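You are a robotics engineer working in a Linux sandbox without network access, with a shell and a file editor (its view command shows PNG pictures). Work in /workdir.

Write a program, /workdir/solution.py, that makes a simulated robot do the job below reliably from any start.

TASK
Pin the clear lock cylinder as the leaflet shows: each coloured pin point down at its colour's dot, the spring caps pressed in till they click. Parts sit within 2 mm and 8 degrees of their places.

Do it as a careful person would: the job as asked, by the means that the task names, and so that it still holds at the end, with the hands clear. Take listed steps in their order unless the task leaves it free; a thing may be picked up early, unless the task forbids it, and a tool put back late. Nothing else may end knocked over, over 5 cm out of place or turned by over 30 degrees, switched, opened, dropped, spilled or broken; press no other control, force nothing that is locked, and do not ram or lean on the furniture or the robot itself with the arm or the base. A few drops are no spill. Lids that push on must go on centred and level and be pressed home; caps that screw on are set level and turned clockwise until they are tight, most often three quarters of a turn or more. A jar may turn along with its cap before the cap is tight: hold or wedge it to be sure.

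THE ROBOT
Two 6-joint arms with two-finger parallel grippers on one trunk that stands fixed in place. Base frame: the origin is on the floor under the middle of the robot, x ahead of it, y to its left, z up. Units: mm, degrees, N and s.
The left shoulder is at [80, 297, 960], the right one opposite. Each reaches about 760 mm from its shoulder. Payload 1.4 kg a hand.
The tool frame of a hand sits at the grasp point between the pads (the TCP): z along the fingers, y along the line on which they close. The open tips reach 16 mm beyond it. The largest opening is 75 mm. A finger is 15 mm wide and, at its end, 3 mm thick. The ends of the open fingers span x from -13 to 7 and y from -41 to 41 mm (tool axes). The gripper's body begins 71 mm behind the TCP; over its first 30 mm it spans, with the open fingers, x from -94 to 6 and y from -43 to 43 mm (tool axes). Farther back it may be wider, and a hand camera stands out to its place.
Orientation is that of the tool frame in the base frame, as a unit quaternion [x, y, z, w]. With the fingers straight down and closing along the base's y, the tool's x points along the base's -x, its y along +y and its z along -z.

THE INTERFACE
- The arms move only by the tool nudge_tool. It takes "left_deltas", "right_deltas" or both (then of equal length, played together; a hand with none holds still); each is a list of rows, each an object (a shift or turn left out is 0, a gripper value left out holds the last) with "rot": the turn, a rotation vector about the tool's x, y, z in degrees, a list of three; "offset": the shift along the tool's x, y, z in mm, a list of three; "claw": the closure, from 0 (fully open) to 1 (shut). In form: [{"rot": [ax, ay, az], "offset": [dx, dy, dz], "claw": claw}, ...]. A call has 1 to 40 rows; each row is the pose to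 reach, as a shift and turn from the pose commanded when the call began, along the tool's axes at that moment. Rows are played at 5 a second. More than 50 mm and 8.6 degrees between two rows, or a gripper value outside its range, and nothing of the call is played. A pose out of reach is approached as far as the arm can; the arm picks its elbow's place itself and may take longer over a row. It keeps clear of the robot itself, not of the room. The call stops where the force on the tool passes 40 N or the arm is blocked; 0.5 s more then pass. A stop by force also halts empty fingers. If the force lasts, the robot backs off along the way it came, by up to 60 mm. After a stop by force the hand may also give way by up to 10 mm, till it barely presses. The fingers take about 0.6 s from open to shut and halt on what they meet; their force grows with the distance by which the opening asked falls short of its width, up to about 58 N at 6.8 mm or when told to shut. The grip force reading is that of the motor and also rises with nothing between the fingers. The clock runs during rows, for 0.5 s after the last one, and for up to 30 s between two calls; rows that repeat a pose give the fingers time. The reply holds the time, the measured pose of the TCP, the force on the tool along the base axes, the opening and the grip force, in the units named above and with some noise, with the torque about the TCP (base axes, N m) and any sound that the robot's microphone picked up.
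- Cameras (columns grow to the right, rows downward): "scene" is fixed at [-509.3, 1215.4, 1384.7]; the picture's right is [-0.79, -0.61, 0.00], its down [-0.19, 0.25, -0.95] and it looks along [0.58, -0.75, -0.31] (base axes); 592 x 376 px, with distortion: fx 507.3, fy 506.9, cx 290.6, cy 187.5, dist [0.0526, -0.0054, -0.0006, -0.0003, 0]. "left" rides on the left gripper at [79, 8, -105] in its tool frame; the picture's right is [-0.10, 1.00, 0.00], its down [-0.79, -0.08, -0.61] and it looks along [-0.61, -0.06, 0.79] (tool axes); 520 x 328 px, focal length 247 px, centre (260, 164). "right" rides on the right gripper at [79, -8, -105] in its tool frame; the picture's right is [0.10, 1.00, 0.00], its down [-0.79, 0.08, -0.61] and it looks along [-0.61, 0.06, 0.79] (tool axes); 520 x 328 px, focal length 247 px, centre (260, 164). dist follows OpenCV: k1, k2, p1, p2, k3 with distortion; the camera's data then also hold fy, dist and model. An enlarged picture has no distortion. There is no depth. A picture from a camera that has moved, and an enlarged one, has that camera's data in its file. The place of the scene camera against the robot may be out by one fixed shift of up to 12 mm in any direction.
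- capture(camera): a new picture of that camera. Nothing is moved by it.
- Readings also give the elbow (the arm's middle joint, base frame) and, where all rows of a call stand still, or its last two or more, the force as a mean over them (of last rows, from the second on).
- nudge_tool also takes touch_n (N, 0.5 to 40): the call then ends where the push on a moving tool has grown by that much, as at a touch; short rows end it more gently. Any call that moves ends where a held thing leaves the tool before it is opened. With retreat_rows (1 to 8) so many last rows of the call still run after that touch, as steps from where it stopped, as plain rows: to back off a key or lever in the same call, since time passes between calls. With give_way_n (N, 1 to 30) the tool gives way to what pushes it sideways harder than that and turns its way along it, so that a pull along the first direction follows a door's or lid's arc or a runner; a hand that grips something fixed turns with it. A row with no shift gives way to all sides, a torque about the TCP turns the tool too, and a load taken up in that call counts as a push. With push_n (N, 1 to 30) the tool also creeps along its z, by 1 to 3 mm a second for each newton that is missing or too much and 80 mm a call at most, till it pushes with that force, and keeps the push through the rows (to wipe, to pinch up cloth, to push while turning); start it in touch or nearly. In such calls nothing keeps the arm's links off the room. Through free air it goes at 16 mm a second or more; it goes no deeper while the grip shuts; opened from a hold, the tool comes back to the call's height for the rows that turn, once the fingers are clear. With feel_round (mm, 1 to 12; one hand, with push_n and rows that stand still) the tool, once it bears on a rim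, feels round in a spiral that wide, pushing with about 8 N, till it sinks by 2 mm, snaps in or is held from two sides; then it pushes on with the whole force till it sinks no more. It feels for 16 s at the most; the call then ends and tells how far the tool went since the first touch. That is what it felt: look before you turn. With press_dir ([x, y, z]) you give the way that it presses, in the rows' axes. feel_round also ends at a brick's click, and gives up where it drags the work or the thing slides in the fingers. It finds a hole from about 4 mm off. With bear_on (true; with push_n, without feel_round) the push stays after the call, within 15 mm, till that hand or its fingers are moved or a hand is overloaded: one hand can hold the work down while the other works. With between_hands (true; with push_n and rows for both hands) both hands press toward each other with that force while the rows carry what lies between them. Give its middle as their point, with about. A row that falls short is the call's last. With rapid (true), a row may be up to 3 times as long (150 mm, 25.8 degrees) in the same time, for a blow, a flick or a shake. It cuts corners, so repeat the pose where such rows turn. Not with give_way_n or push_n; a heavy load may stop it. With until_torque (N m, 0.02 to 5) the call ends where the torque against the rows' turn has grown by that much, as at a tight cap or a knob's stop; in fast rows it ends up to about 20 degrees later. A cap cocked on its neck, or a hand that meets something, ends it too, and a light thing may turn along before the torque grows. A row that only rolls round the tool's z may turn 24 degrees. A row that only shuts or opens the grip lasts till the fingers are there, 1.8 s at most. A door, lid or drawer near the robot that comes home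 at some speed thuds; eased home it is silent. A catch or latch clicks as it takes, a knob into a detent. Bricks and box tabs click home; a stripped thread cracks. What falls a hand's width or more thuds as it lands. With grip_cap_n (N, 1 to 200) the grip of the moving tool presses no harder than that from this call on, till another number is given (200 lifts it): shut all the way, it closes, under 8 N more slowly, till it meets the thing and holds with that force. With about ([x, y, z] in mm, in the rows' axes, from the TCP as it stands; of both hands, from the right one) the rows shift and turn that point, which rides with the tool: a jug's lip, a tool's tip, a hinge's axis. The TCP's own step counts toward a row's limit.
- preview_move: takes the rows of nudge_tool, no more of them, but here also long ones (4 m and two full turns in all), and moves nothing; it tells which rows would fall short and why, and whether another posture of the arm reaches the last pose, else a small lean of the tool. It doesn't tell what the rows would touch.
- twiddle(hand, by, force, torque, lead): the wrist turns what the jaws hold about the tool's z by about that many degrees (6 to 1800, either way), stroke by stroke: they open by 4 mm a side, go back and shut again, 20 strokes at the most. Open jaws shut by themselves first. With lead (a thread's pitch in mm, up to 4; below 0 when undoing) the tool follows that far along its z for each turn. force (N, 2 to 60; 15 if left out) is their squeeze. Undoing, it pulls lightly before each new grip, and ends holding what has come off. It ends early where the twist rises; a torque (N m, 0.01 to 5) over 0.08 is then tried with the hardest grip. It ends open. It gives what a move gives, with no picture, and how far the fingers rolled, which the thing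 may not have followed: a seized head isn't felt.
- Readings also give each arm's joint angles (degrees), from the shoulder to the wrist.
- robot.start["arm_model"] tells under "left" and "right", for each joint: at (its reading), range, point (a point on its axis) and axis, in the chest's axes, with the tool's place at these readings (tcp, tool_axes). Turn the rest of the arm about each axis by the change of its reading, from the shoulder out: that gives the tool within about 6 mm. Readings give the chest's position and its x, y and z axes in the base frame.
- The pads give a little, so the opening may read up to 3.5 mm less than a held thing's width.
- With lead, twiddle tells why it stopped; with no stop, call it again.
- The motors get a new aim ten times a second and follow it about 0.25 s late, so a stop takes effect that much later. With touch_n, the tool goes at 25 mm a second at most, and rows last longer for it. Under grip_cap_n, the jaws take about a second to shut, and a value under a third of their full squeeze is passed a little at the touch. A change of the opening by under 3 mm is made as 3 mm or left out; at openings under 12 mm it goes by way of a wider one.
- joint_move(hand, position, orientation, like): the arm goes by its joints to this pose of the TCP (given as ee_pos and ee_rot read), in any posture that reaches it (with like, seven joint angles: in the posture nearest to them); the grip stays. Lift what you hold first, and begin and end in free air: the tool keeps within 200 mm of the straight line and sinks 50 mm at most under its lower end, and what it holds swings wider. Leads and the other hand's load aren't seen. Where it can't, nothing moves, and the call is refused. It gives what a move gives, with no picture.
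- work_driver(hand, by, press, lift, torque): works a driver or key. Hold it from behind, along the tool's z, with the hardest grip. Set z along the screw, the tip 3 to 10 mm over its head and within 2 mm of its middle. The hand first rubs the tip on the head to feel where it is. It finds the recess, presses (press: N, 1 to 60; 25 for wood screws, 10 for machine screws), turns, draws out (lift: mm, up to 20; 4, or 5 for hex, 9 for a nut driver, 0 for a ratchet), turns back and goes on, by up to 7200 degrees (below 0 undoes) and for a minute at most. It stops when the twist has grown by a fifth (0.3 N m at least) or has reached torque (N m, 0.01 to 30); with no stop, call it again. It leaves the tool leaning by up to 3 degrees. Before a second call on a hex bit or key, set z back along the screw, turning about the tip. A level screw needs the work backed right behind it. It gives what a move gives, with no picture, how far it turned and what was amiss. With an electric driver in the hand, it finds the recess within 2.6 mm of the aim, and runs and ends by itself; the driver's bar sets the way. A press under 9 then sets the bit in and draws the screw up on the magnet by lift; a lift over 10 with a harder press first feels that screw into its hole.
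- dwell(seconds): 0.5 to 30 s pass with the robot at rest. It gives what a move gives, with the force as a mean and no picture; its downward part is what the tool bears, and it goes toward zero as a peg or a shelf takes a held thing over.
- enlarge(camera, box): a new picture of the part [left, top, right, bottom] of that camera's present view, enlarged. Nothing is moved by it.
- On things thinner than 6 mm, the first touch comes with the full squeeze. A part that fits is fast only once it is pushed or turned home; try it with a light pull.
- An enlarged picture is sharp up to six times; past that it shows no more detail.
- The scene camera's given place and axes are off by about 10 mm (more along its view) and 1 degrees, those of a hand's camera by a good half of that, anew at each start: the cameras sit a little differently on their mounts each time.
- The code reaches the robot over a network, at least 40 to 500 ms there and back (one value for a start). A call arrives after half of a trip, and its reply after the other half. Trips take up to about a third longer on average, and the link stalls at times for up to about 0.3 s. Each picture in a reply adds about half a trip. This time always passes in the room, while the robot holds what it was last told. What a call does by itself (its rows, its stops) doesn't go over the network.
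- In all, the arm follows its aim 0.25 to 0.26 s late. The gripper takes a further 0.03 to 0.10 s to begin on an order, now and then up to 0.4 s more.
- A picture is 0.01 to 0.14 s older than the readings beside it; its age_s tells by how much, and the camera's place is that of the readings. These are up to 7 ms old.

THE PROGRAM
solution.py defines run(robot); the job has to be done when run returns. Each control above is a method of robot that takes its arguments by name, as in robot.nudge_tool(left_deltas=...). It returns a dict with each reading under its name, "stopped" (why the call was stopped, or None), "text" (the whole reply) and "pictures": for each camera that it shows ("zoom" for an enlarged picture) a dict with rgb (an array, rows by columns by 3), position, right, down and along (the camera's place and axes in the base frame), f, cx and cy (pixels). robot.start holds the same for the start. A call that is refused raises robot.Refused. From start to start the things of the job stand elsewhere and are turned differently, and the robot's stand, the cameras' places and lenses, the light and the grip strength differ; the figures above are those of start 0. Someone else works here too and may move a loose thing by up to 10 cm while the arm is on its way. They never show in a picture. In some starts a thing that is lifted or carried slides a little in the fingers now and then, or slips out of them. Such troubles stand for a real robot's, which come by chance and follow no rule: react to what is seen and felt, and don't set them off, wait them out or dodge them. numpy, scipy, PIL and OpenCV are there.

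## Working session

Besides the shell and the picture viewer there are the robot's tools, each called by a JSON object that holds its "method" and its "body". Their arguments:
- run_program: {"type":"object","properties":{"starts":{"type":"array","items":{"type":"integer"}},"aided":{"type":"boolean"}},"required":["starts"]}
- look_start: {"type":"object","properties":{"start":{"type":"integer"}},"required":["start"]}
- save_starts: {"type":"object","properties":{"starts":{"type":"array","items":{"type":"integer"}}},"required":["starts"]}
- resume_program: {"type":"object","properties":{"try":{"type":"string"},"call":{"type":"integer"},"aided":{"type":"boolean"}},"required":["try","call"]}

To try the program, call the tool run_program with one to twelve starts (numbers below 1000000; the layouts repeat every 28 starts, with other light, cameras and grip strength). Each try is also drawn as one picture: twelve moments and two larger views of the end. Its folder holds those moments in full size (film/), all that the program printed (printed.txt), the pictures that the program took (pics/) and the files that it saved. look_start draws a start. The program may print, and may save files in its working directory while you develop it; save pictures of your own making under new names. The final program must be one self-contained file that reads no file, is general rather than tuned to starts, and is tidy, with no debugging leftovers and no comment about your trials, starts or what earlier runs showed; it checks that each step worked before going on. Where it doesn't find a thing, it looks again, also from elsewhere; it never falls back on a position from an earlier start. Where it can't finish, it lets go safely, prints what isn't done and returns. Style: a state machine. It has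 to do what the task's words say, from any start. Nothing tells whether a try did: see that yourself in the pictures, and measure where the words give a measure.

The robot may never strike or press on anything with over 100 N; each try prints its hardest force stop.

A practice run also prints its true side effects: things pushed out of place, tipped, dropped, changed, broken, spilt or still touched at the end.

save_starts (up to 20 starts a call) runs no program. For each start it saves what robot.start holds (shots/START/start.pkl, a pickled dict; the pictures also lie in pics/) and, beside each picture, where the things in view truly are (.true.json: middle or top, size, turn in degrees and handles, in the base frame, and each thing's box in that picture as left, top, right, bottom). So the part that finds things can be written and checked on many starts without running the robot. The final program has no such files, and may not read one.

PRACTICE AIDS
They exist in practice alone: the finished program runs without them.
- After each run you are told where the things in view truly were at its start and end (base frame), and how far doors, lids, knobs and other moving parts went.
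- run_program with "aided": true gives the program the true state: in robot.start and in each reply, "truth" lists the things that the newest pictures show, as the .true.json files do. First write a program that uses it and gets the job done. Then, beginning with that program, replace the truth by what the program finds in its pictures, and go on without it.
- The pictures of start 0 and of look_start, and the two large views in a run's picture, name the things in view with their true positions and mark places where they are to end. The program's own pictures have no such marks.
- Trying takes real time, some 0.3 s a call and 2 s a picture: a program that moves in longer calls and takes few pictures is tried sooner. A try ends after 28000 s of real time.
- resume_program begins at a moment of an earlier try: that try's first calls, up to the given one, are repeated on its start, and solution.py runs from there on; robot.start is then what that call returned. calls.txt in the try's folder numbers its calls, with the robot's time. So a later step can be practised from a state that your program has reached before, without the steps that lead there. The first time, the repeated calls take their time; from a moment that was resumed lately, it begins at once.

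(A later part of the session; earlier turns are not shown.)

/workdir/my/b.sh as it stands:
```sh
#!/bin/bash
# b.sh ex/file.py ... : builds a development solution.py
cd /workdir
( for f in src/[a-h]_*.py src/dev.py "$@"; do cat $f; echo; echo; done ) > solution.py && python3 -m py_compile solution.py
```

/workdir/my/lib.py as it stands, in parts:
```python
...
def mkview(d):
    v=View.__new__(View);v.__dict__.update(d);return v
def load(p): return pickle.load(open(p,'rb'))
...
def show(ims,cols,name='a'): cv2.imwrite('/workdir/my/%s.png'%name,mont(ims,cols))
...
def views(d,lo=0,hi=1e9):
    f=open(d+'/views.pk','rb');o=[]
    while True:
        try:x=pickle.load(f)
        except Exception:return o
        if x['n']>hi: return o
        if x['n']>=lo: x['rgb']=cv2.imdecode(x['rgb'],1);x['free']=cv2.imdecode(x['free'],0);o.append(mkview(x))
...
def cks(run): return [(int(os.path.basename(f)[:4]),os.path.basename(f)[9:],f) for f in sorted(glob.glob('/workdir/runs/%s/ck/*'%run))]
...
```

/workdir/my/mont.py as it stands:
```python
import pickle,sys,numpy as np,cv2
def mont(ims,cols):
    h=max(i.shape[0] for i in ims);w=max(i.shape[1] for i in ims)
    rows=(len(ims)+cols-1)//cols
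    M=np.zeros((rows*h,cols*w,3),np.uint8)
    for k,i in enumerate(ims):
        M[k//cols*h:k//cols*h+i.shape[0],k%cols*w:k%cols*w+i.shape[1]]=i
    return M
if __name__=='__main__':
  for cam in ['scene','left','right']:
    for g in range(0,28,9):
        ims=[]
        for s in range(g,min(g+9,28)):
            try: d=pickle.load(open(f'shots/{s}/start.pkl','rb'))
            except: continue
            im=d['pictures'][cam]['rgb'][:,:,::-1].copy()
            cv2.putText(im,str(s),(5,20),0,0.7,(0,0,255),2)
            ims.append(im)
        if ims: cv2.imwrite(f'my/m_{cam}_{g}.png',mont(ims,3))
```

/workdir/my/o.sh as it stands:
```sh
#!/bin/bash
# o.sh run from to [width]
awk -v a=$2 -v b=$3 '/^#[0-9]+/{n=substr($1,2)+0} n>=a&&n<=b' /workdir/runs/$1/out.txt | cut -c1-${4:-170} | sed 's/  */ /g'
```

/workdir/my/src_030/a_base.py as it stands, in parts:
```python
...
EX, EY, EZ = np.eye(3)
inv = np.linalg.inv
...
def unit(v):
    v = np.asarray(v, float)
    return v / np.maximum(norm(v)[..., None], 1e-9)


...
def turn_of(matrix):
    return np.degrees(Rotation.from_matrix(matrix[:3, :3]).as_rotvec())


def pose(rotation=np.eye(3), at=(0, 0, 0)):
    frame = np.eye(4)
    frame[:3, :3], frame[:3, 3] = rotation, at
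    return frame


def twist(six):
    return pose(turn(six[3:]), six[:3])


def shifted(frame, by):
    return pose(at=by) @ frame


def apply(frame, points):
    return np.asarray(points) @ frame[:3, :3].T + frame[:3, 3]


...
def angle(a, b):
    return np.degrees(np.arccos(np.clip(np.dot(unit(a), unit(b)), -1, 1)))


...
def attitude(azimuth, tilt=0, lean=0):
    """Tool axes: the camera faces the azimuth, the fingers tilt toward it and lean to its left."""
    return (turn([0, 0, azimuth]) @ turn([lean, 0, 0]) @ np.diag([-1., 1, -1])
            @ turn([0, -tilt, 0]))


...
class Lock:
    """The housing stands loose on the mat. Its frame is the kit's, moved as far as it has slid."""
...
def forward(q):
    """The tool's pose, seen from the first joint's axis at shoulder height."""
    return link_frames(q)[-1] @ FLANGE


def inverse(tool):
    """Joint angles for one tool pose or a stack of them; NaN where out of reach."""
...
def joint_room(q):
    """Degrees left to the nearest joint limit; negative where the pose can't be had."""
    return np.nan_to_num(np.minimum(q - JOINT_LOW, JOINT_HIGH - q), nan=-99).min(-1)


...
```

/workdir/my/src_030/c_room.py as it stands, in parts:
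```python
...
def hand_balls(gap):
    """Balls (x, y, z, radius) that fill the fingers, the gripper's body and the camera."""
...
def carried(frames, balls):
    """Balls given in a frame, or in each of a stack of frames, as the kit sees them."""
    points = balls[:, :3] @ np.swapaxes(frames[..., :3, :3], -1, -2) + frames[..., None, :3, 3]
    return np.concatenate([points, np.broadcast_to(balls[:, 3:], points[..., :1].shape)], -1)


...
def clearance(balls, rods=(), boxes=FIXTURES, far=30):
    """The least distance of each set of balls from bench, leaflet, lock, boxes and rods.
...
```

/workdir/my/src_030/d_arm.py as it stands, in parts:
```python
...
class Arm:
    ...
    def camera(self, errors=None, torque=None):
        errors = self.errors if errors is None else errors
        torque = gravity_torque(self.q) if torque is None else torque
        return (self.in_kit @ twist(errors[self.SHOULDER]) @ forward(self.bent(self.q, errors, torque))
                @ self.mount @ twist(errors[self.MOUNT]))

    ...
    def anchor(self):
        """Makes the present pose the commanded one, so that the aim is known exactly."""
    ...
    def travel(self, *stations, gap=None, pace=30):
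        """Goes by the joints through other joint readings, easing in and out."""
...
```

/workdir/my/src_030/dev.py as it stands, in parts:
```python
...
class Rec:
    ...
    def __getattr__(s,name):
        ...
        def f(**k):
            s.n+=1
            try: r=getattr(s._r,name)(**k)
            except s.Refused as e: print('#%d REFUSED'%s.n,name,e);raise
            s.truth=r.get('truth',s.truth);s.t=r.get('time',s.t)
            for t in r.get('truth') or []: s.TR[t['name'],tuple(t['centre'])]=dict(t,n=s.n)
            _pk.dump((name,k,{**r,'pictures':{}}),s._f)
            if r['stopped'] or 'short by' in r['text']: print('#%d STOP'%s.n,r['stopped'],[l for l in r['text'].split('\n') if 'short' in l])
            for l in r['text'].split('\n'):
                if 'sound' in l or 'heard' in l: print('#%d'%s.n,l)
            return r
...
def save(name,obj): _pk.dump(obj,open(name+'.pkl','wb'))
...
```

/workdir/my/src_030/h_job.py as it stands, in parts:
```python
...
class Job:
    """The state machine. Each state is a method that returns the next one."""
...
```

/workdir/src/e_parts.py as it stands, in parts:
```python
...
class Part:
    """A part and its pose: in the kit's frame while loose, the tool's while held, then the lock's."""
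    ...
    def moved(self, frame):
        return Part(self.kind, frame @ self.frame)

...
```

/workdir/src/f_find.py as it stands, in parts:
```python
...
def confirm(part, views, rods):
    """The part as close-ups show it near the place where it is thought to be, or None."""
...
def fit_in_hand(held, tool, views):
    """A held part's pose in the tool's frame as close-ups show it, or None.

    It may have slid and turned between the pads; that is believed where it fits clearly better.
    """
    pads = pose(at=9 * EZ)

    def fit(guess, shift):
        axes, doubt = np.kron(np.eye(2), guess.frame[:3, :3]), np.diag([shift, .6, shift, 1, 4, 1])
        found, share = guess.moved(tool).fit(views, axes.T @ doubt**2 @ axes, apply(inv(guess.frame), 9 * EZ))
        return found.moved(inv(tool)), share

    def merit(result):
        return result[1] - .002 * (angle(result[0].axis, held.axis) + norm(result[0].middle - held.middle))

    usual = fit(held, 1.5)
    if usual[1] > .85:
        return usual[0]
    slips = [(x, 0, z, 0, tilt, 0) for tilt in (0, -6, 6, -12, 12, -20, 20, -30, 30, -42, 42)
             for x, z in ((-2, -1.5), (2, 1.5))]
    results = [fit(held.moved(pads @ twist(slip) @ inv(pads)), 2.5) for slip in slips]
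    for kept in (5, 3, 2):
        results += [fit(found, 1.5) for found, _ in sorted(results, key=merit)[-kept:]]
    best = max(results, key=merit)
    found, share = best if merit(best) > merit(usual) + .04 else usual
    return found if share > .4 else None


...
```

```bash
cd /workdir; cat my/o1.txt my/o2.txt | sed 's/0\././g'
```

```text
13 459 cap (.82, .83) [ .8 .5 -.2] 0 | (.82, .84) [ .8 .5 -.1] 0 | (.76, .82) [.3 .5 .7] 0 | (.56, .84) [ .8 .5 -.1] 0 17.5s
13 471 cap (.8, .81) [ .8 .6 -.1] 0 | (.79, .81) [ 1. .6 -.4] 0 | (.65, .81) [ .8 .5 -. ] 0 | (.5, .8) [ 1. .6 -.4] 0 8.4s
13 510 cap (.81, .86) [ .9 .6 -.5] 1 | (.81, .83) [ 1.4 .6 -1.1] 1 | (.71, .84) [ .8 .6 -.2] 0 | (.47, .84) [ .8 .6 -.2] 0 6.8s
13 525 cap (.81, .82) [ 1. .6 -.5] 0 | (.81, .81) [ .9 .6 -.4] 0 | (.76, .82) [ .9 .6 -.4] 0 | (.5, .82) [ .9 .7 -.4] 1 12.5s
13 681 cap (.83, .83) [-.2 .6 -1.8] 0 | (.79, .82) [-.1 .6 -2. ] 1 | (.65, .83) [-.2 .6 -1.8] 0 | (.44, .82) [-.2 .6 -1.8] 0 1.0s
13 693 cap (.8, .81) [-.2 .6 -1.8] 0 | (.76, .83) [-.2 .6 -1.8] 0 | (.74, .82) [-.2 .6 -1.9] 0 | (.44, .82) [-.2 .6 -1.9] 0 8.6s
13 705 cap (.82, .84) [-.3 .6 -1.8] 0 | (.82, .85) [-.2 .6 -1.9] 0 | (.65, .83) [-.5 .6 -1.5] 0 | (.42, .84) [-.2 .6 -1.9] 0 6.4s
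2 483 cap (.83, .87) [ 1.1 .3 -.3] 0 | (.84, .86) [ 1.1 .3 -.3] 0 | (.54, .86) [ 1.3 .4 -.5] 0 | (.5, .85) [ 1.1 .3 -.3] 0 7.1s
2 513 cap (.84, .86) [ .7 .1 -.3] 0 | (.84, .86) [ 1. .1 -.7] 0 | (.56, .87) [ .6 . -.3] 0 | (.57, .87) [ 1.4 .2 -1.1] 0 6.4s
2 543 cap (.84, .87) [ .2 .4 -1.2] 0 | (.86, .86) [ .3 .4 -1.4] 1 | (.59, .87) [ .2 .4 -1.1] 0 | (.41, .86) [ .2 .4 -1.2] 0 4.9s
2 576 cap (.94, .94) [ 2.4 -.2 4.2] 7 | (.87, .87) [ 2.6 -.4 3.7] 6 | (.52, .98) [2.4 . 4.4] 7 | (.67, .98) [2.4 .1 4.4] 7 3.3s
2 580 cap (.95, .95) [ 2.5 -.2 4. ] 7 | (.91, .91) [2.5 .2 3.6] 6 | (.37, .97) [ 2.5 -.2 4.1] 6 | (.7, .95) [ 2.5 -.3 4.1] 7 2.4s
2 611 cap (.78, .8) [-.2 -.2 -.4] 0 | (.79, .8) [-.1 -.2 -.6] 0 | (.76, .79) [-.4 -.3 -.2] 0 | (.46, .8) [-.1 -.3 -.7] 0 6.9s
2 641 cap (.68, .79) [ 1. -.2 -2.5] 2 | (.73, .77) [ 1.3 -.4 -2.8] 2 | (.7, .76) [-3.8 .2 4. ] 1 | (.55, .76) [-3.7 .1 3.9] 1 5.7s
2 644 cap (.69, .82) [ 1.2 -.2 -2.8] 2 | (.7, .81) [ 1.4 -.2 -3. ] 2 | (.71, .78) [-1.1 . .5] 0 | (.6, .74) [-1.2 -. .4] 1 5.5s
2 681 cap (.73, .76) [ 1.1 -.1 -.9] 0 | (.72, .75) [ .6 -.1 -.9] 2 | (.66, .75) [ .7 -.1 -.5] 0 | (.47, .74) [ 1.1 -.1 -1.1] 0 8.6s
8 462 cap (.81, .83) [ .6 -.1 -.7] 0 | (.81, .82) [ .7 -.1 -1. ] 0 | (.75, .82) [.2 . .1] 0 | (.5, .82) [ 1.1 -.1 -1.6] 0 6.4s
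8 495 cap (.78, .83) [ 1.6 -.1 -1.1] 0 | (.79, .82) [ .7 -.1 -.4] 0 | (.49, .81) [ 1.5 -.1 -.9] 0 | (.46, .81) [ 1.2 -.1 -.7] 0 5.1s
8 527 cap (.74, .84) [-1.2 -.4 .7] 1 | (.76, .79) [ .1 -.6 -.5] 0 | (.59, .83) [-1.2 -.3 .7] 0 | (.42, .82) [-1.2 -.4 .7] 1 6.7s
8 559 cap (.79, .79) [ 2. -.5 .5] 0 | (.77, .79) [ 1.6 -.4 .7] 0 | (.51, .8) [ 2. -.5 .6] 0 | (.47, .8) [ 2. -.5 .5] 0 5.7s
8 589 cap (.8, .83) [-.4 -.2 .8] 0 | (.77, .82) [ 1.3 -.5 -.9] 0 | (.58, .83) [-.4 -.2 .8] 0 | (.42, .82) [ .5 -.3 . ] 0 6.1s
8 618 cap (.78, .81) [ .7 -.6 -1. ] 0 | (.81, .81) [ .8 -.6 -1.2] 0 | (.49, .82) [ .1 -.5 -.5] 0 | (.42, .81) [ .7 -.6 -.9] 0 5.7s
13 185 red (.76, .76) [ 1.3 .2 -1.9] 0 | (.76, .76) [ 1.4 .2 -2.1] 0 | (.59, .76) [ 1.3 .2 -1.9] 0 | (.53, .76) [ 1.4 .2 -2. ] 0 1.3s
13 222 gre (.68, .71) [ 1.8 .3 -2.9] 2 | (.7, .7) [ 2. .2 -3.3] 2 | (.38, .7) [ 1.9 .2 -3.1] 2 | (.24, .71) [ 1.9 .3 -3.1] 2 1.5s
13 241 pur (.78, .78) [ 3.1 .5 -2. ] 1 | (.78, .78) [ 3.2 .4 -2.2] 1 | (.52, .78) [ 3.3 .4 -2.4] 1 | (.42, .78) [ 3.3 .4 -2.4] 1 1.2s
13 308 dri (.93, .93) [ .3 .6 -.1] 1 | (.93, .93) [ .3 .6 -.2] 1 | (.44, .95) [ .3 .6 -.1] 2 | (.32, .95) [ .3 .6 -.1] 2 .8s
13 329 dri (.87, .87) [ .8 -.4 -. ] 1 | (.87, .87) [ .9 -.4 -.2] 1 | (.5, .87) [ .8 -.4 -.1] 1 | (.37, .87) [ .8 -.4 -.1] 1 .9s
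13 354 dri (.96, .96) [-. 1.1 -.2] 1 | (.96, .96) [ .1 1.1 -.4] 1 | (.3, .96) [-. 1.1 -.2] 2 | (.38, .97) [-.2 1.1 .2] 2 1.1s
13 375 dri (.94, .94) [-.4 -.4 -.1] 1 | (.94, .94) [-.3 -.4 -.2] 1 | (.94, .94) [-.5 -.4 . ] 1 | (.37, .94) [-.4 -.4 -.1] 1 .6s
13 394 dri (.94, .94) [1.4 .4 .4] 1 | (.94, .94) [1.5 .4 .3] 1 | (.48, .95) [1.4 .4 .4] 1 | (.38, .95) [1.4 .4 .4] 1 1.0s
13 414 dri (.95, .95) [.7 .4 .3] 1 | (.95, .95) [.7 .4 .2] 1 | (.58, .95) [.7 .4 .3] 1 | (.44, .95) [.7 .4 .3] 1 1.4s
2 238 red (.68, .69) [ .8 -.2 -1.6] 1 | (.65, .69) [ .8 -.2 -1.6] 1 | (.4, .68) [-.6 -.4 .2] 1 | (.26, .69) [-1. -.5 .8] 1 2.3s
2 259 pur (.78, .87) [ 1.2 .3 -1.4] 0 | (.87, .87) [ 1.2 .4 -1.5] 0 | (.56, .79) [.6 .3 .3] 2 | (.58, .87) [ 1.1 .3 -1.2] 1 1.8s
2 278 gre (.67, .67) [-1.2 .1 -1.8] 0 | (.64, .65) [-1. .1 -2. ] 0 | (.64, .67) [-1.4 . -1.5] 0 | (.26, .67) [-1.3 . -1.6] 0 2.5s
2 322 dri (.64, .96) [ 3.3 -.1 1.4] 0 | (.96, .96) [ 3.3 -.1 1.3] 0 | (.12, .96) [ 3.2 -.1 1.5] 0 | (.54, .96) [ 3.3 -.1 1.5] 0 1.9s
2 341 dri (.98, .98) [ .8 -. .2] 0 | (.98, .98) [ .8 -. .1] 0 | (.36, .98) [ .7 -. .2] 0 | (.45, .98) [ .7 -. .2] 0 1.1s
2 364 dri (.93, .93) [ .9 -.2 . ] 0 | (.93, .93) [ 1. -.2 -.1] 0 | (.43, .95) [ .9 -.2 -. ] 0 | (.44, .95) [ .9 -.2 -. ] 0 1.1s
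2 382 dri (.86, .86) [ 2.6 -.3 .8] 0 | (.86, .86) [ 2.7 -.2 .7] 0 | (.35, .86) [ 2.6 -.3 .7] 1 | (.49, .86) [ 2.6 -.3 .7] 1 .7s
2 403 dri (.93, .93) [ 1.4 -.3 .1] 1 | (.93, .93) [ 1.5 -.3 -. ] 1 | (.37, .93) [ 1.4 -.3 .1] 1 | (.39, .93) [ 1.4 -.3 .2] 1 1.3s
2 422 dri (.95, .95) [ 1.4 -.3 -.4] 1 | (.95, .95) [ 1.4 -.3 -.5] 1 | (.39, .96) [ 1.4 -.3 -.4] 1 | (.43, .96) [ 1.4 -.3 -.4] 1 1.1s
8 244 pur (.85, .85) [ 1.4 -.2 -1.7] 1 | (.84, .88) [ 1.6 -.3 -2.3] 1 | (.64, .88) [ 1.4 -.2 -1.9] 1 | (.42, .88) [ 1.4 -.2 -1.9] 1 1.2s
8 284 red (.74, .74) [ 1.5 .7 -1.3] 1 | (.5, .74) [ 1.6 .7 -1.6] 1 | (.38, .74) [ 1.4 .7 -1.2] 1 | (.32, .74) [ 1.6 .8 -1.6] 2 2.6s
8 301 gre (.67, .68) [ 1. -. -1.] 0 | (.63, .7) [ 1.1 -. -1.3] 0 | (.65, .68) [-.7 -.2 1.1] 0 | (.39, .7) [ 1. -. -1.1] 0 3.0s
8 344 dri (.9, .9) [ .3 -.1 .1] 0 | (.9, .9) [ .4 -.1 -. ] 0 | (.46, .9) [ .3 -.1 .1] 0 | (.35, .9) [ .3 -.1 .1] 0 1.6s
8 361 dri (.89, .89) [.4 . . ] 0 | (.89, .89) [ .5 . -.1] 0 | (.52, .89) [.4 . . ] 0 | (.32, .89) [ .4 . -. ] 0 1.7s
8 381 dri (.94, .94) [ .5 -.7 .7] 1 | (.94, .94) [ .5 -.7 .7] 1 | (.36, .95) [ .4 -.7 .8] 1 | (.29, .95) [ .4 -.7 .8] 1 1.5s
8 399 dri (.94, .94) [-.1 -.7 .2] 1 | (.94, .94) [-. -.7 .1] 1 | (.32, .94) [-.1 -.7 .2] 1 | (.34, .94) [-.1 -.7 .3] 1 1.0s
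8 419 dri (.95, .95) [ .2 -.4 .6] 0 | (.95, .95) [ .3 -.4 .5] 0 | (.34, .95) [ .2 -.4 .7] 0 | (.33, .95) [ .2 -.4 .7] 0 .8s
8 437 dri (.93, .93) [ . -.7 .1] 1 | (.92, .92) [ .1 -.6 .1] 1 | (.52, .93) [ . -.6 .2] 1 | (.28, .93) [ . -.7 .2] 1 1.3s
```

```bash
cd /workdir; export OMP_NUM_THREADS=1 OPENBLAS_NUM_THREADS=1; sed -i 's/if usual\[1\] > .85:/if usual[1] > .78:/' src/f_find.py; cat > my/tp.py <<'E'
exec(open('/workdir/my/lib.py').read())
A=load('my/cu.pkl');rng=np.random.default_rng(0)
_fit=refit;S=[]
def refit(*a,**k):
    r=_fit(*a,**k);S.append(round(r[1],2));return r
for c in A:
    if c['what']!='pre' or c['kind'] not in sys.argv[1:]: continue
    if c['frame'][2,2]>.98 and c['n']%3: continue
    v=mkview(c['v']);Lock.frame=c['lock'];h=Part(c['kind'],c['frame']);o=[];t=time.time();m=pose(at=h.middle);side=unit(v.camera[:3,0]*(1,1,0))
    for pert in ((0,0,0,0,0,0),(1.5,-1.5,0,0,0,4),(-3,-3,0,0,0,-10),(*(22*side),0,0,0),(*(-22*side),0,0,0)):
        S.clear();f=confirm(h.moved(m@twist(np.array(pert,float))@inv(m)),[v],c['rods'])
        o.append('%s %s'%(max(S),'None' if f is None else '%s %d'%((f.middle-h.middle).round(1),angle(f.axis,h.axis))))
    print(c['run'][9:],c['n'],c['kind'][:3],int(angle(h.axis,EZ)),' | '.join(o),'%.1fs'%((time.time()-t)/5))
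E
python3 my/tp.py cap > my/o1.txt & python3 my/tp.py driver red purple green > my/o2.txt; wait; cat my/o1.txt my/o2.txt | sed 's/  */ /g;s/0\././g'
```

```text
13 431 cap 84 .8 [.4 . .3] 0 | .81 [.5 . .4] 0 | .43 [ .1 -.5 .4] 2 | .15 None | .02 None .8s
13 614 cap 84 .74 [-3.3 -2. -.2] 2 | .76 [-3.3 -2.1 .1] 3 | .52 [-3.2 -3.1 -. ] 1 | .07 None | .01 None .9s
13 619 cap 83 .74 [-. .1 .4] 0 | .75 [-. .1 .4] 0 | .47 [ . -.9 .7] 3 | .04 None | .01 None 1.3s
2 437 cap 84 .76 [-.4 -.1 . ] 1 | .73 [-.5 -.2 .2] 1 | .73 [-.6 -.3 .4] 1 | .05 None | .08 None .9s
2 451 cap 83 .25 None | .27 None | .22 None | .04 None | .09 None 1.4s
2 474 cap 0 .92 [-.1 -.1 -.1] 0 | .92 [-.1 -.1 -.1] 0 | .92 [-.2 -.1 -.1] 0 | .1 None | .06 None .5s
2 566 cap 103 .66 [-2.6 .2 -1.7] 10 | .53 [-1.6 .4 -1. ] 7 | .4 None | .07 None | .08 None .6s
2 602 cap 84 .74 [ .2 -.1 .1] 0 | .74 [ .3 -.1 -. ] 0 | .74 [ .3 -.3 -.2] 0 | .17 None | .09 None .8s
2 634 cap 83 .78 [ .1 .2 -. ] 0 | .78 [.1 .1 . ] 0 | .77 [-. -.1 .3] 0 | .07 None | .09 None .7s
2 651 cap 84 .23 None | .45 [-.9 -5.8 -.4] 3 | .51 [-1.6 -7.4 -. ] 6 | .0 None | .07 None .8s
2 672 cap 84 .75 [ . -.2 . ] 0 | .73 [ .1 -.2 -.1] 0 | .73 [-.1 -.2 .3] 0 | .0 None | .02 None .9s
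8 453 cap 83 .76 [ .1 -.2 .1] 0 | .75 [ .2 -.2 .3] 0 | .52 [ .1 -.5 .4] 1 | .06 None | .04 None .6s
8 516 cap 0 .89 [-.2 -.2 -.1] 0 | .89 [-.2 -.2 -.1] 0 | .89 [-.2 -.2 -.1] 0 | .12 None | .05 None .2s
8 582 cap 0 .97 [-.3 -.1 -.1] 0 | .97 [-.3 -.1 -.1] 0 | .97 [-.3 -.1 -.1] 0 | .09 None | .08 None .3s
13 300 dri 0 .88 [-.2 -. .1] 0 | .88 [-.2 -.1 .1] 0 | .31 None | .11 None | .03 None .0s
13 366 dri 0 .75 [-.1 -. . ] 0 | .74 [-.1 -.1 -. ] 0 | .53 [-.1 -.1 . ] 0 | .09 None | .03 None .0s
13 405 dri 0 .93 [-.3 . .1] 0 | .93 [-.2 . . ] 0 | .26 None | .11 None | .07 None .0s
2 351 dri 0 .82 [-. -.1 . ] 0 | .82 [-. -.1 . ] 0 | .19 None | .08 None | .01 None .0s
2 414 dri 0 .9 [-.2 . . ] 0 | .9 [-.2 . . ] 0 | .89 [-.2 .1 .1] 0 | .14 None | .06 None .1s
8 276 red 0 .8 [ .1 -.2 .1] 0 | .79 [ .2 -.2 . ] 0 | .8 [ .1 -.2 .1] 0 | .07 None | .11 None .1s
8 294 gre 0 .78 [ . -.1 .1] 0 | .78 [ .1 -.1 .1] 0 | .78 [ .1 -.1 .1] 0 | .03 None | .15 None .1s
8 336 dri 0 .91 [-.1 -.6 -.1] 0 | .91 [-. -.6 -.1] 0 | .91 [-.1 -.6 -.1] 0 | .12 None | .11 None .1s
8 429 dri 0 .87 [-.1 .1 . ] 0 | .85 [-.1 .1 . ] 0 | .17 None | .04 None | .04 None .1s
12 240 gre 0 .69 [ .6 -.2 . ] 0 | .7 [ .7 -.2 -. ] 0 | .55 [-.3 .3 .1] 0 | .13 None | .12 None .1s
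12 270 gre 0 .7 [ .8 -.5 .1] 0 | .7 [ .9 -.5 . ] 0 | .72 [ .7 -.4 .1] 0 | .11 None | .1 None .0s
```

View /workdir/start0/pics/000_scene.png

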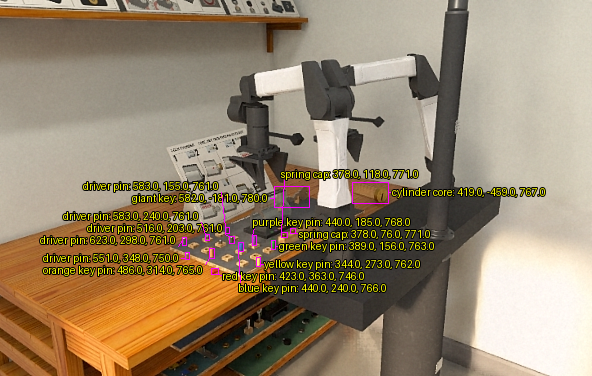

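```bash
cd /workdir; ls runs/030_start12 runs/030_start12/film | head -60; grep -h "STOP" runs/0*/out.txt | grep -v "^#2[3-8][13] " | cut -c1-260 | head -20; grep -l preview ex/*.py; cat ex/e8.py | head -30
```

```text
runs/030_start12:
calls.txt
ck
d_111_pre_core.jpg
d_119_hand_core.jpg
d_144_pre_key.jpg
d_157_hand_key.jpg
d_168_hand_key.jpg
d_193_pre_yellow.jpg
d_201_hand_yellow.jpg
d_210_pre_blue.jpg
d_220_hand_blue.jpg
d_230_pre_green.jpg
d_240_pre_green.jpg
d_250_pre_green.jpg
d_260_pre_green.jpg
d_270_pre_green.jpg
d_280_pre_green.jpg
film
film.png
log.pk
out.txt
pics
printed.txt
solution.py
views.pk

runs/030_start12/film:
00_0s.png
01_22s.png
02_49s.png
03_69s.png
04_91s.png
05_121s.png
06_177s.png
07_228s.png
08_268s.png
09_321s.png
10_401s.png
11_464s.png
#82 STOP stopped in row 27 (right hand): the arm was blocked (hand on something outside); the commanded pose is now the measured one []
#86 STOP stopped in row 30 (right hand): the arm was blocked (hand on something outside); the commanded pose is now the measured one []
#86 STOP stopped in row 30 (right hand): the arm was blocked (hand on something outside); the commanded pose is now the measured one []
#90 STOP stopped in row 34 (right hand): the arm was blocked (hand on something outside); the commanded pose is now the measured one []
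#86 STOP stopped in row 28 (right hand): the arm was blocked (hand on something outside); the commanded pose is now the measured one []
#90 STOP stopped in row 31 (right hand): the arm was blocked (hand on something outside); the commanded pose is now the measured one []
#82 STOP None ['right hand out of reach, approached as far as the arm can: row 22 (row 22: the arm would meet the other arm; short by 4.0 mm and 0.0 degrees)']
#84 STOP None ['right hand out of reach, approached as far as the arm can: row 20 (row 20: the arm would meet the other arm; short by 5.0 mm and 1.0 degrees)']
#86 STOP None ['right hand out of reach, approached as far as the arm can: row 18 (row 18: the arm would meet the other arm; short by 4.0 mm and 0.0 degrees)']
#88 STOP None ['right hand out of reach, approached as far as the arm can: row 16 (row 16: the arm would meet the other arm; short by 4.0 mm and 0.0 degrees)']
#44 STOP None ["right hand out of reach, approached as far as the arm can: row 1 (row 1: the arm can't take that pose from this posture; short by 0.0 mm and 5.0 degrees)"]
#192 STOP stopped in row 19 (right hand): the held thing left the tool; the commanded pose is now the measured one []
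ex/e3.py
def spiral(a,G,r0,r1,push,n=12):
    s=np.linspace(0,1,n+1)[1:];an=2*np.pi*s;r=r0+(r1-r0)*s
    return a.follow([a.solve(shifted(G,(x*np.cos(t),x*np.sin(t),0))) for x,t in zip(r,an)],push=a.give(a.q,a.held.tip,push))
@dev
def run(robot):
    arms,(T,cf,kf)=restore('/workdir/runs/019_start20/ck_keyin.pkl');L,a=arms
    parts=truth_parts(T)+[Part('cap',pose(at=(x,y,11.7))) for x,y in RACK]
    core=Part('core',pose(ALONG_BORE,(-5,104.4,58.7)));key=Part('key',pose(ALONG_BORE,(-5,82.5,58)));parts+=[core,key]
    a,goal=small(arms,[p for p in parts if p.kind=='driver'][0],parts,0,stop=True);tip=a.held.tip
    ckpt('drv',arms,goal(0))
    rng=np.random.default_rng(0);M=np.array([LOCK_X,CHAMBERS[0],LOCK_TOP])
    def e(): return (inhand(a).tip-M).round(1)
    for off in [(0,0),(0,0),(1.5,0),(-1.5,0),(0,1.5),(0,-1.5),(2.5,-1.5),(-2.5,1.5),(1.5,2.5),(-1.5,-2.5)]:
      for S in 'AB':
        g=lambda h:shifted(goal(h),(*off,0));n=R.n
        a.glide(g(6),4);a.trim(g(3),tip,(.8,.8,2),1.5,3);o=[S,off,R.n-n,e()]
        a.glide(g(-2.5),2);o.append(e())
        for k in range(3):
            if e()[2]<-3.6: break
            if S=='A': spiral(a,g(-2),1.5*k+.5,1.5*k+2,-1*EZ)
            else:
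                rad=unit((M-a.root[:3,3])*(1,1,0));tan=np.cross(EZ,rad);s=np.linspace(0,1,13)[:,None];rr=(k+.3+s)/3.3
                a.lean(a.solve(g(-1)),tip,-3.5*EZ+rr*(5*rad*np.cos(2*np.pi*s)+2.5*tan*np.sin(2*np.pi*s)))
            o.append(e())
        D(*o)
        a.glide(shifted(a.tool(),3*EZ),4)
    a.glide(goal(14),4);vs=[a.snap(),a.close_up(M,70)];b=a.tool();a.locate(vs,inhand(a).rods());D('loc',a.match,a.miss(b,(0,0,20)))
    measure(a,[1.5,.5,1.5,1,5,.1],[(a,10,32)],look=False)
```

```bash
cd /workdir; cat > ex/body.py <<'E'
@dev
def run(robot):
    j=Job(robot);rng=np.random.default_rng(0);out=[]
    for a in j.arms: a.anchor();a.travel(a.home,gap=20)
    for a in j.arms:
        n=0
        while n<150:
            T=pose(attitude(rng.uniform(-120,120),rng.uniform(-30,80),rng.normal()*15),(rng.uniform(200,380),a.side*rng.uniform(-100,480),rng.uniform(750,900)))
            q=inverse(inv(a.shoulder)@T)
            if joint_room(q)<3: continue
            B=carried(T,hand_balls(20))
            if (B[:,0]-B[:,3]).min()>210: continue
            Ts=[shifted(T,d*EX) for d in np.arange(120,-1,-4)]
            if joint_room(inverse(inv(a.shoulder)@np.array(Ts))).min()<3: continue
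            n+=1;back=inv(a.shoulder@forward(a.aim));q0=inverse(inv(a.shoulder)@Ts[0])
            Ts=[a.shoulder@forward(x) for x in np.linspace(a.aim,q0,6)[1:-1]]+Ts
            try: r=robot.preview_move(**{a.name+'_deltas':[dict(rot=turn_of(back@t).tolist(),offset=(back@t)[:3,3].tolist()) for t in Ts]})
            except robot.Refused: continue
            out.append((a.name,a.shoulder,Ts,r['text']))
    save('body',out)
E
sed -i "s/if r\['stopped'\] or 'short by' in r\['text'\]: print/if name!='preview_move' and (r['stopped'] or 'short by' in r['text']): print/" src/dev.py; my/b.sh ex/body.py
```

```text
(no output)
```

{"method": "run_program", "body": {"starts": [12]}}

```text
start 12: the program ran to its end; ended at 47 s after 304 calls; force stops 0; side effects: none; picture: runs/031_start12/film.png
truly, at the start (base frame, mm): cylinder core middle [425.0, -316.0, 773.0], turned 89.0 degrees; giant key middle [532.0, -181.0, 780.0], turned -90.0 degrees; green key pin middle [293.0, 167.0, 763.0], turned -12.0 degrees; driver pin middle [437.0, 311.0, 761.0], turned 60.0 degrees; purple key pin middle [390.0, 185.0, 768.0], turned -90.0 degrees; driver pin middle [507.0, 248.0, 761.0], turned 123.0 degrees; orange key pin middle [403.0, 363.0, 754.0], turned -76.0 degrees; driver pin middle [494.0, 170.0, 761.0], turned -42.0 degrees; red key pin middle [333.0, 371.0, 750.0], turned -26.0 degrees; driver pin middle [557.0, 272.0, 761.0], turned -125.0 degrees; yellow key pin middle [361.0, 233.0, 762.0], turned -165.0 degrees; driver pin middle [581.0, 202.0, 761.0], turned 20.0 degrees; blue key pin middle [413.0, 256.0, 766.0], turned -113.0 degrees; driver pin middle [533.0, 185.0, 761.0], turned -90.0 degrees; spring cap middle [360.0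, 152.0, 758.0], turned 24.0 degrees; spring cap middle [328.0, 76.0, 771.0], turned -90.0 degrees
truly, at the end (base frame, mm): cylinder core middle [425.0, -316.0, 773.0], turned 89.0 degrees; giant key middle [532.0, -181.0, 780.0], turned -90.0 degrees; green key pin middle [293.0, 167.0, 763.0], turned -12.0 degrees; driver pin middle [437.0, 311.0, 761.0], turned 60.0 degrees; purple key pin middle [390.0, 185.0, 768.0], turned -90.0 degrees; driver pin middle [507.0, 248.0, 761.0], turned 123.0 degrees; orange key pin middle [403.0, 363.0, 754.0], turned -76.0 degrees; driver pin middle [494.0, 170.0, 761.0], turned -42.0 degrees; red key pin middle [333.0, 371.0, 750.0], turned -26.0 degrees; driver pin middle [557.0, 272.0, 761.0], turned -125.0 degrees; yellow key pin middle [361.0, 233.0, 762.0], turned -165.0 degrees; driver pin middle [581.0, 202.0, 761.0], turned 20.0 degrees; blue key pin middle [413.0, 256.0, 766.0], turned -113.0 degrees; driver pin middle [533.0, 185.0, 761.0], turned -90.0 degrees; spring cap middle [360.0, 152.0, 758.0], turned 24.0 degrees; spring cap middle [328.0, 76.0, 771.0], turned -90.0 degrees
```

```bash
cd /workdir; export OMP_NUM_THREADS=1 OPENBLAS_NUM_THREADS=1; ls runs/031_start12; cat > my/t.py <<'E'
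exec(open('/workdir/my/lib.py').read())
import re
O=load('runs/031_start12/body.pkl');print(len(O))
print(O[0][3][:600]);print(collections.Counter(tuple(sorted(set(re.findall(r'the arm (?:would|can)[^;)]*',o[3])))) for o in O))
for o in O:
    if 'body' in o[3]: print(o[3][:900]);break
E
python3 my/t.py
```

```text
body.pkl
calls.txt
film
film.png
log.pk
out.txt
pics
printed.txt
solution.py
views.pk
300
every row is in reach
Counter({(): 249, ("the arm would meet the robot's body",): 51})
left hand would fall short: row 32, 33, 34, 35 (row 32: the arm would meet the robot's body; short by 4.0 mm and 0.0 degrees; no clear posture reaches the last pose from here; it does with the tool turned by [-4.0, 14.0, 5.0] degrees about the base axes)
```

```bash
cd /workdir; export OMP_NUM_THREADS=1 OPENBLAS_NUM_THREADS=1; cat > my/t.py <<'E'
exec(open('/workdir/my/lib.py').read())
import re
O=load('runs/031_start12/body.pkl');H=[];Fr=[]
for n,sh,Ts,t in O:
    m=re.search(r'row (\d+): the arm would',t)
    T=Ts[int(m[1])-2] if m else Ts[-1]
    (H if m else Fr).append((T,n,inverse(inv(sh)@T)))
B=hand_balls(20)
for T,n,q in sorted(H,key=lambda h:apply(h[0],(87,0,-115))[2]):
    b=carried(T,B);k=(b[:,0]-b[:,3]).argmin();print(n[0],'cam',apply(T,(87,0,-115)).round(),'nearest',B[k].round(),b[k,:3].round(),q.round())
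pickle.dump((H,Fr),open('my/body.pkl','wb'))
print(sorted([tuple(apply(T,(87,0,-115)).round().astype(int).tolist()) for T,n,q in Fr])[:30])
E
python3 my/t.py | sed 's/  */ /g;s/\. / /g'
```

```text
l cam [151 -24 752.] nearest [ 87 6 -115 20.] [150 -18 754.] [-70 47 103 38 59 -80.]
l cam [169 149 761.] nearest [ -44 0 -175 42.] [156 147 904.] [-55 16 158 3 70 -90.]
l cam [190 44 767.] nearest [ -44 0 -175 42.] [186 39 911.] [-65 32 145 -61 -11 8.]
l cam [172 44 767.] nearest [ -44 0 -175 42.] [137 1 900.] [-74 36 140 -56 46 2.]
l cam [162 69 772.] nearest [ 87 6 -115 20.] [161 75 772.] [-54 25 145 -16 39 -58.]
l cam [163 432 777.] nearest [ 87 6 -115 20.] [163 437 775.] [ 47 24 149 -16 -41 29.]
r cam [ 177 -100 780.] nearest [ -44 0 -175 42.] [188 -68 920.] [ 60 24 149 -41 -35 15.]
r cam [182 -94 780.] nearest [ -44 0 -175 42.] [170 -29 908.] [ 68 30 141 -34 -7 -13.]
l cam [186 57 784.] nearest [ -44 0 -175 42.] [165 2 916.] [-69 30 126 16 80 -62.]
r cam [185 -99 794.] nearest [ -44 0 -175 42.] [156 -58 929.] [ 67 23 153 -58 -50 2.]
l cam [181 0 794.] nearest [ 87 -6 -115 20.] [179 -5 796.] [-58 28 138 -39 22 -38.]
l cam [183 -66 797.] nearest [ -44 0 -175 42.] [163 -49 939.] [-72 33 127 -40 58 -31.]
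r cam [187 -66 807.] nearest [ -44 0 -175 42.] [161 -1 932.] [ 71 27 136 -28 -12 -15.]
l cam [183 153 808.] nearest [ 87 6 -115 20.] [182 158 810.] [-38 24 138 11 38 -44.]
r cam [186 11 813.] nearest [ -44 0 -175 42.] [136 64 938.] [ 77 35 126 -47 -67 -5.]
l cam [181 135 815.] nearest [ 87 -6 -115 20.] [180 129 817.] [-37 21 145 -18 -2 -26.]
l cam [177 15 820.] nearest [ 87 -6 -115 20.] [174 11 817.] [-70 48 96 25 38 -11.]
l cam [179 421 821.] nearest [ 87 6 -115 20.] [179 427 819.] [ 43 9 153 -16 -32 18.]
l cam [189 63 825.] nearest [ -44 0 -175 42.] [201 166 926.] [ -42 12 157 -0 27 -107.]
r cam [176 -27 828.] nearest [ 87 6 -115 20.] [171 -24 830.] [ 58 25 130 -22 6 17.]
r cam [ 187 -191 829.] nearest [ 87 -6 -115 20.] [ 184 -196 830.] [ 32 0 153 7 -50 51.]
l cam [186 372 829.] nearest [ 87 6 -115 20.] [184 377 830.] [ 24 -2 164 -28 2 6.]
r cam [ 175 -139 829.] nearest [ 87 6 -115 20.] [ 171 -135 830.] [ 51 10 150 -23 -3 6.]
l cam [180 373 831.] nearest [ 87 6 -115 20.] [179 379 830.] [ 30 5 156 -14 -22 10.]
r cam [179 -51 832.] nearest [ 87 -6 -115 20.] [179 -57 830.] [ 45 28 131 -2 -4 48.]
l cam [178 182 833.] nearest [ 87 -6 -115 20.] [176 176 832.] [-45 -1 160 -28 19 -7.]
l cam [174 111 833.] nearest [ 87 -6 -115 20.] [170 107 832.] [-58 28 127 6 12 -6.]
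l cam [175 211 834.] nearest [ 87 -6 -115 20.] [171 206 836.] [-33 6 155 -15 -17 0.]
r cam [184 75 842.] nearest [ 87 -6 -115 20.] [182 70 843.] [ 67 47 79 66 -56 86.]
r cam [ 181 -260 848.] nearest [ 87 -6 -115 20.] [ 180 -265 847.] [ 1 13 150 1 4 15.]
r cam [ 189 -215 848.] nearest [ 87 -6 -115 20.] [ 184 -218 847.] [ -1 -3 162 0 -15 53.]
r cam [ 178 -332 849.] nearest [ 87 6 -115 20.] [ 176 -327 852.] [-10 6 151 6 32 -20.]
l cam [191 230 850.] nearest [ 87 6 -115 20.] [186 233 851.] [ -4 -4 154 21 36 -59.]
r cam [ 180 -387 852.] nearest [ 87 6 -115 20.] [ 178 -382 851.] [-14 -9 162 -10 12 -32.]
l cam [178 399 855.] nearest [ 87 6 -115 20.] [177 405 854.] [ 39 -11 159 -12 -36 18.]
l cam [178 95 856.] nearest [ 87 -6 -115 20.] [178 89 857.] [-40 15 140 -4 4 -41.]
l cam [186 155 856.] nearest [ 87 6 -115 20.] [182 158 859.] [-49 24 122 73 68 -96.]
l cam [172 244 858.] nearest [ 87 -6 -115 20.] [169 239 858.] [-31 19 142 12 4 3.]
l cam [180 7 862.] nearest [ -44 0 -175 42.] [201 45 999.] [-60 9 138 -12 42 -52.]
l cam [171 -69 864.] nearest [ 87 -6 -115 20.] [170 -75 865.] [-63 33 104 14 23 -49.]
r cam [ 174 -419 866.] nearest [ 87 6 -115 20.] [ 170 -415 867.] [-36 -6 146 42 56 -78.]
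l cam [224 272 869.] nearest [-83 -44 -70 14.] [166 105 830.] [-48 10 153 6 3 50.]
l cam [179 101 870.] nearest [ -44 0 -175 42.] [199 167 996.] [-42 -13 159 -6 35 -63.]
l cam [172 247 870.] nearest [ 87 6 -115 20.] [171 252 867.] [ -3 35 138 20 -37 -9.]
r cam [ 116 -195 871.] nearest [ 87 -6 -115 20.] [ 112 -199 870.] [ 42 -38 162 44 -52 81.]
l cam [272 283 907.] nearest [-83 -44 -70 14.] [164 154 837.] [-42 15 144 30 7 70.]
r cam [ 277 -361 907.] nearest [-83 44 -70 14.] [ 165 -259 807.] [ 23 20 154 20 -24 -88.]
l cam [283 312 920.] nearest [-83 -44 -70 14.] [166 215 821.] [-36 14 152 22 21 83.]
r cam [249 -72 929.] nearest [-83 44 -70 14.] [165 59 837.] [ 68 41 97 52 -13 -39.]
r cam [ 131 -251 943.] nearest [ 87 -6 -115 20.] [ 128 -256 942.] [ -3 -41 154 35 -10 29.]
l cam [280 49 957.] nearest [-83 -44 -70 14.] [167 -41 847.] [-68 46 89 65 17 50.]
[(81, -520, 757), (89, 507, 881), (94, 452, 907), (95, 92, 928), (95, 443, 847), (101, 430, 764), (102, -421, 907), (103, -53, 906), (105, 93, 954), (108, 193, 932), (115, 35, 974), (121, 157, 915), (121, 456, 981), (122, 107, 911), (129, -352, 903), (129, -336, 969), (132, 53, 922), (132, 473, 908), (133, 37, 928), (137, -437, 987), (139, -46, 980), (139, 180, 896), (141, -109, 923), (141, 309, 1001), (142, -436, 885), (142, 172, 982), (142, 237, 973), (143, -71, 903), (143, 436, 945), (145, 463, 877)]
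```

```bash
cd /workdir; export OMP_NUM_THREADS=1 OPENBLAS_NUM_THREADS=1; cat > my/t.py <<'E'
exec(open('/workdir/my/lib.py').read())
H,Fr=load('my/body.pkl');o=np.array([500,0,740])
rods=[(np.array([135,0,z])-o,EY,455,35) for z in(800,835)]+[(np.array([80,y,900])-o,EZ,100,58) for y in(-297,297)]
for L in(H,Fr):
    print(np.sort([clearance(carried(shifted(T,-o+200*EZ)[None],hand_balls(20)),[(m+200*EZ,*r) for m,*r in rods])[0] for T,n,q in L]).round().astype(int)[:70])
E
python3 my/t.py; my/o.sh 030_start2 434 452 150; my/o.sh 030_start2 562 600 150
```

```text
[-20 -20 -19 -18 -18 -17 -16 -15 -15 -14 -14 -14 -14 -14 -14 -14 -14 -14 -14 -14 -13 -11 -11 -11 -11 -10 -10  -9  -9  -9  -9  -8  -8  -8  -8  -7  -7  -7  -7  -7  -6  -6  -6  -5  -5  -4  -4  -3  -2  -2  -2]
[-20 -17 -17 -16 -14 -14 -14 -14 -13 -13 -13 -11 -10  -9  -9  -9  -8  -8  -8  -7  -7  -7  -7  -7  -6  -6  -5  -5  -4  -4  -4  -4  -4  -3  -3  -2  -1  -1   0   1   1   2   2   3   4   4   4   5   5   5   6   7   7   8
   9  10  10  11  11  11  11  12  12  13  15  15  15  15  15  16]
#437 loc right OK 0.81 [ 0.4 -0.8 0.3] lock [-0. 0.1 0.2]
#437 fit 0.51 cap(-154.5,-88.4,17.8 h77 t82) d [-0.5 -0.2 -0.1] [-1.5 -0.9 -0. ]
#437 fit 0.48 cap(-154.5,-88.5,17.9 h77 t83) d [-0.5 -0.4 -0. ] [-0.4 -1.1 -0. ]
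#437 discord [0.01]
#437 == grasp t=880
#438 glide pad [-150.2 -75.4 31.4] miss [-1.7 0.8 -8.7 0.7 0.9 -0.3] F [-1.9, -0.6, 4.5] gap 26.3
#444 trim pad [-150.2 -75.3 30.4] miss [-1.7 0.8 -7.6 -0.5 1.9 -0.8] F [-2.2, 2.3, 6.0] gap 26.3
#445 glide pad [-150.3 -75.3 31.2] miss [ -1.6 0.8 -10.9 0.3 1.2 -0.4] F [-3.2, -1.9, 5.2] gap 26.3
#446 grip pad [-150.9 -76.4 26.1] F [-2.3, -1.7, 3.2] gap 0.0
Setback: the fingers missed the cap
#446 == recover t=897
#447 grip pad [-152.6 -75.3 24.9] F [-2.0, -1.9, 2.4] gap 10.0
#448 == survey t=900
#448 LOOSE {} cap(-121.9,33.9,30.5 h76 t0) cap(-121.9,-7.9,30.1 h45 t0) cap(-121.9,76.2,30.5 h-58 t0) cap(-174.3,110.2,7.0 h-91 t84) cap(-154.5,-88.5,
#448 == choose t=900
#448 PLAN cap(-154.5,-88.5,17.9 h77 t83) right chamber 5 cost 12.49 6.4 6.04 w 16 26 z [ 1. 0. -0.09] [ 50. 44. 94. 27. -15. -23.]
#448 == approach t=900
#451 loc right OK 0.8 [ 0.9 -0.8 0.2] lock [-0. 0.1 0.2]
#451 fit 0.3 cap(-154.7,-87.6,17.9 h90 t83) d [-0.1 1. -0. ] [-0.8 12.6 0. ]
#451 fit 0.23 cap(-156.0,-89.6,17.8 h79 t83) d [-1.5 -1.1 -0.1] [-0.3 2.3 0. ]
#451 fit 0.3 cap(-154.8,-86.2,18.2 h88 t86) d [-0.3 2.3 0.3] [ 3.1 11.5 -0. ]
#451 fit 0.3 cap(-154.5,-85.1,18.3 h90 t84) d [0. 3.4 0.3] [-0.1 13.5 0. ]
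Setback: the cap is not where it was seen
#451 == recover t=907
#452 grip pad [-154. -76.7 49.6] F [-1.8, -1.4, 0.0] gap 35.9
#562 lean pad [ -4.6 85.1 145.9] F [-2.4, 0.9, 2.3] gap 0.0
#563 glide pad [ -5.2 85.4 162.6] miss [ 0.6 -0.1 3.4 -0. -0.3 -0.1] F [-3.9, 1.6, -1.1] gap 0.0
#563 == choose t=1155
#563 PLAN cap(-152.3,-28.8,20.4 h-171 t103) left chamber 1 cost 14.45 6.0 2.72 w 16 26 z [-0.82 0. -0.57] [-52. 34. 128. -19. 35. -48.]
#563 == approach t=1155
#566 loc left OK 0.71 [0.4 0.1 0.4] lock [0.1 0.2 0.1]
#566 fit 0.51 cap(-154.2,-28.8,19.5 h-169 t96) d [-1.9 -0. -1. ] [-6.9 2.4 0. ]
#566 discord [0.02]
#566 == grasp t=1167
#567 glide pad [-170.7 -31.9 16.9] miss [ 2.8 0.5 1.7 -0.1 -0.1 0.3] F [-1.2, 1.5, 0.0] gap 25.9
#569 trim pad [-167.5 -32. 18.3] miss [-0.3 0.6 0.2 -0. 0.7 0.1] F [-0.2, 0.0, 0.5] gap 25.9
#570 glide pad [-168.4 -31. 15.8] miss [ 0.6 -0.4 1.8 -0.2 -0.1 -0. ] F [-1.6, 0.9, 0.8] gap 25.9
#571 grip pad [-168.2 -31. 15.8] F [-1.5, 0.7, 0.4] gap 14.1
#572 glide tip [-137. -22.3 51.4] [-56. -10.5] F [-0.5, 0.1, -1.1] gap 14.1
#572 == carry t=1180
#575 loc left OK 0.89 [-0.3 -0.3 0.8] lock [0.1 0.2 0.1]
#576 fit 0.9 cap(-4.3,66.7,162.6 h87 t6) d [-0.1 -2.5 -0.2] [-0.2 6.9 0. ]
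#579 loc left OK 0.91 [0.1 0.2 0.1] lock [0. 0.2 0.1]
#580 fit 0.89 cap(-4.3,70.8,158.4 h-11 t0) d [-0. -0. 0.1] [ 0.1 0.1 -0. ]
#580 == drop_in t=1191
#581 glide tip [ -6.7 67.8 132.7] [ 0.4 -0. ] F [6.1, 0.8, -1.2] gap 14.4
#581 trim tip [ -6.7 67.8 132.7] [ 0.4 -0. ] F [6.1, 0.8, -1.2] gap 14.4
#582 glide tip [ -7. 67. 129.5] [0. 0.4] F [3.1, 1.5, 2.8] gap 14.4
#583 lean tip [ -4. 68.6 125.6] [-0.3 -0.4] F [-2.4, -1.4, 0.0] gap 14.4
#584 lean tip [ -3.1 70. 117.4] [-0.5 -1.1] F [-5.9, -1.3, -1.2] gap 14.4
#585 glide tip [ -5.1 69.1 118.8] [-0.1 -0.6] F [1.7, 0.4, -1.4] gap 14.4
#586 grip pad [ -5.4 66.9 152.6] F [3.3, 0.1, -0.2] gap 26.3
#587 glide pad [ -6. 67.3 175.2] miss [ 0.7 -0.3 2.5 -0.1 -0.7 -0. ] F [-1.6, -1.0, -0.3] gap 26.3
#587 == press t=1210
#590 loc left OK 0.89 [ 0.1 -0.6 -0.2] lock [-0. 0.3 0.1]
#591 glide pad [ -5.2 68.1 151. ] miss [ 0.6 -0.9 -1. -0. -0.1 0.1] F [1.8, -0.8, -0.4] gap 0.0
#593 trim pad [ -4.3 66.9 149.7] miss [-0.3 0.3 -0.8 0.3 0.2 0.2] F [4.0, -2.2, 1.2] gap 0.0
#594 glide pad [ -3.3 66. 147. ] miss [-1.3 1.2 -2. 0.2 0.3 0. ] F [0.3, -0.3, 3.6] gap 0.0
#595 lean pad [ -3.6 66. 146.6] F [-1.6, 0.1, 7.4] gap 0.0
#596 lean pad [ -3.6 65.9 146.7] F [1.8, -0.7, 14.1] gap 0.0
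#597 heard: snap
#597 lean pad [ -3. 65.7 146.4] F [1.8, -0.5, 15.9] gap 0.0
#598 lean pad [ -3.8 66.2 145.6] F [-3.2, 1.1, 1.0] gap 0.0
#599 glide pad [ -4.9 67.5 161.2] miss [ 0.3 -0.3 4.8 -0. -0.2 0.1] F [-0.7, 0.8, -0.2] gap 0.0
#599 == choose t=1235
#599 PLAN cap(-174.3,110.2,7.0 h-91 t84) left chamber 4 cost 15.81 7.2 8.58 w 16 26 z [ 1. 0. -0.09] [-38. 29. 127. 7. 12. 54.]
#599 == approach t=1235
```

```bash
cd /workdir; grep -l "left the tool" runs/0*/out.txt; for d in runs/029_start{12,13,2,8} runs/030_start*; do echo $d; awk '/== /{s=$3} s=="push_home"&&/ fit /' $d/out.txt | sed 's/  */ /g' | cut -d' ' -f1-9; done; export OMP_NUM_THREADS=1; cat > my/t.py <<'E'
exec(open('/workdir/my/lib.py').read())
ims=[]
for run in('030_start2','030_start8'):
    C=cks(run)
    for i,c in enumerate(C):
        if c[1]=='inspect':
            V=views('runs/'+run,c[0],C[i+1][0]);ims.append(V[-1-(run[-1]=='8')].rgb[::-1,::-1,::-1].copy())
show(ims,3)
E
python3 my/t.py
```

```text
runs/028_start12/out.txt
runs/029_start12
runs/029_start13
runs/029_start2
runs/029_start8
runs/030_start12
#140 fit 0.85 core(-4.8,31.3,58.6 [ 0.1 -0.6 0. ])
#189 fit 0.61 core(-4.8,31.7,58.2 [0.1 0.4 0. ]) d
#189 fit 0.71 key(-5.2,-0.3,57.8 [ 0.1 -0.1 -0.1]) d
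runs/030_start13
#138 fit 0.81 core(-4.8,31.2,58.5 [ 0.1 -0. 0.1]) d
#170 fit 0.54 core(-4.8,30.6,58.5 [ 0. -0.2 0. ])
#170 fit 0.72 key(-4.8,-1.0,58.5 [ 0. -0.6 0. ])
runs/030_start2
#152 fit 0.75 core(-4.8,31.5,58.5 [0.1 1.9 0. ]) d
#182 fit 0.48 core(-4.7,31.1,58.5 [ 0. -0.2 0. ])
#182 fit 0.72 key(-4.7,-0.7,58.3 [ 0. -0.5 0. ])
runs/030_start8
#173 fit 0.79 core(-5.0,31.3,58.4 [0.1 0.3 0.1]) d [-0.1
#208 fit 0.53 core(-4.9,31.4,58.4 [ 0. -0. 0.]) d
#208 fit 0.72 key(-5.0,-0.7,58.2 [ 0. -0.3 -0. ])
```

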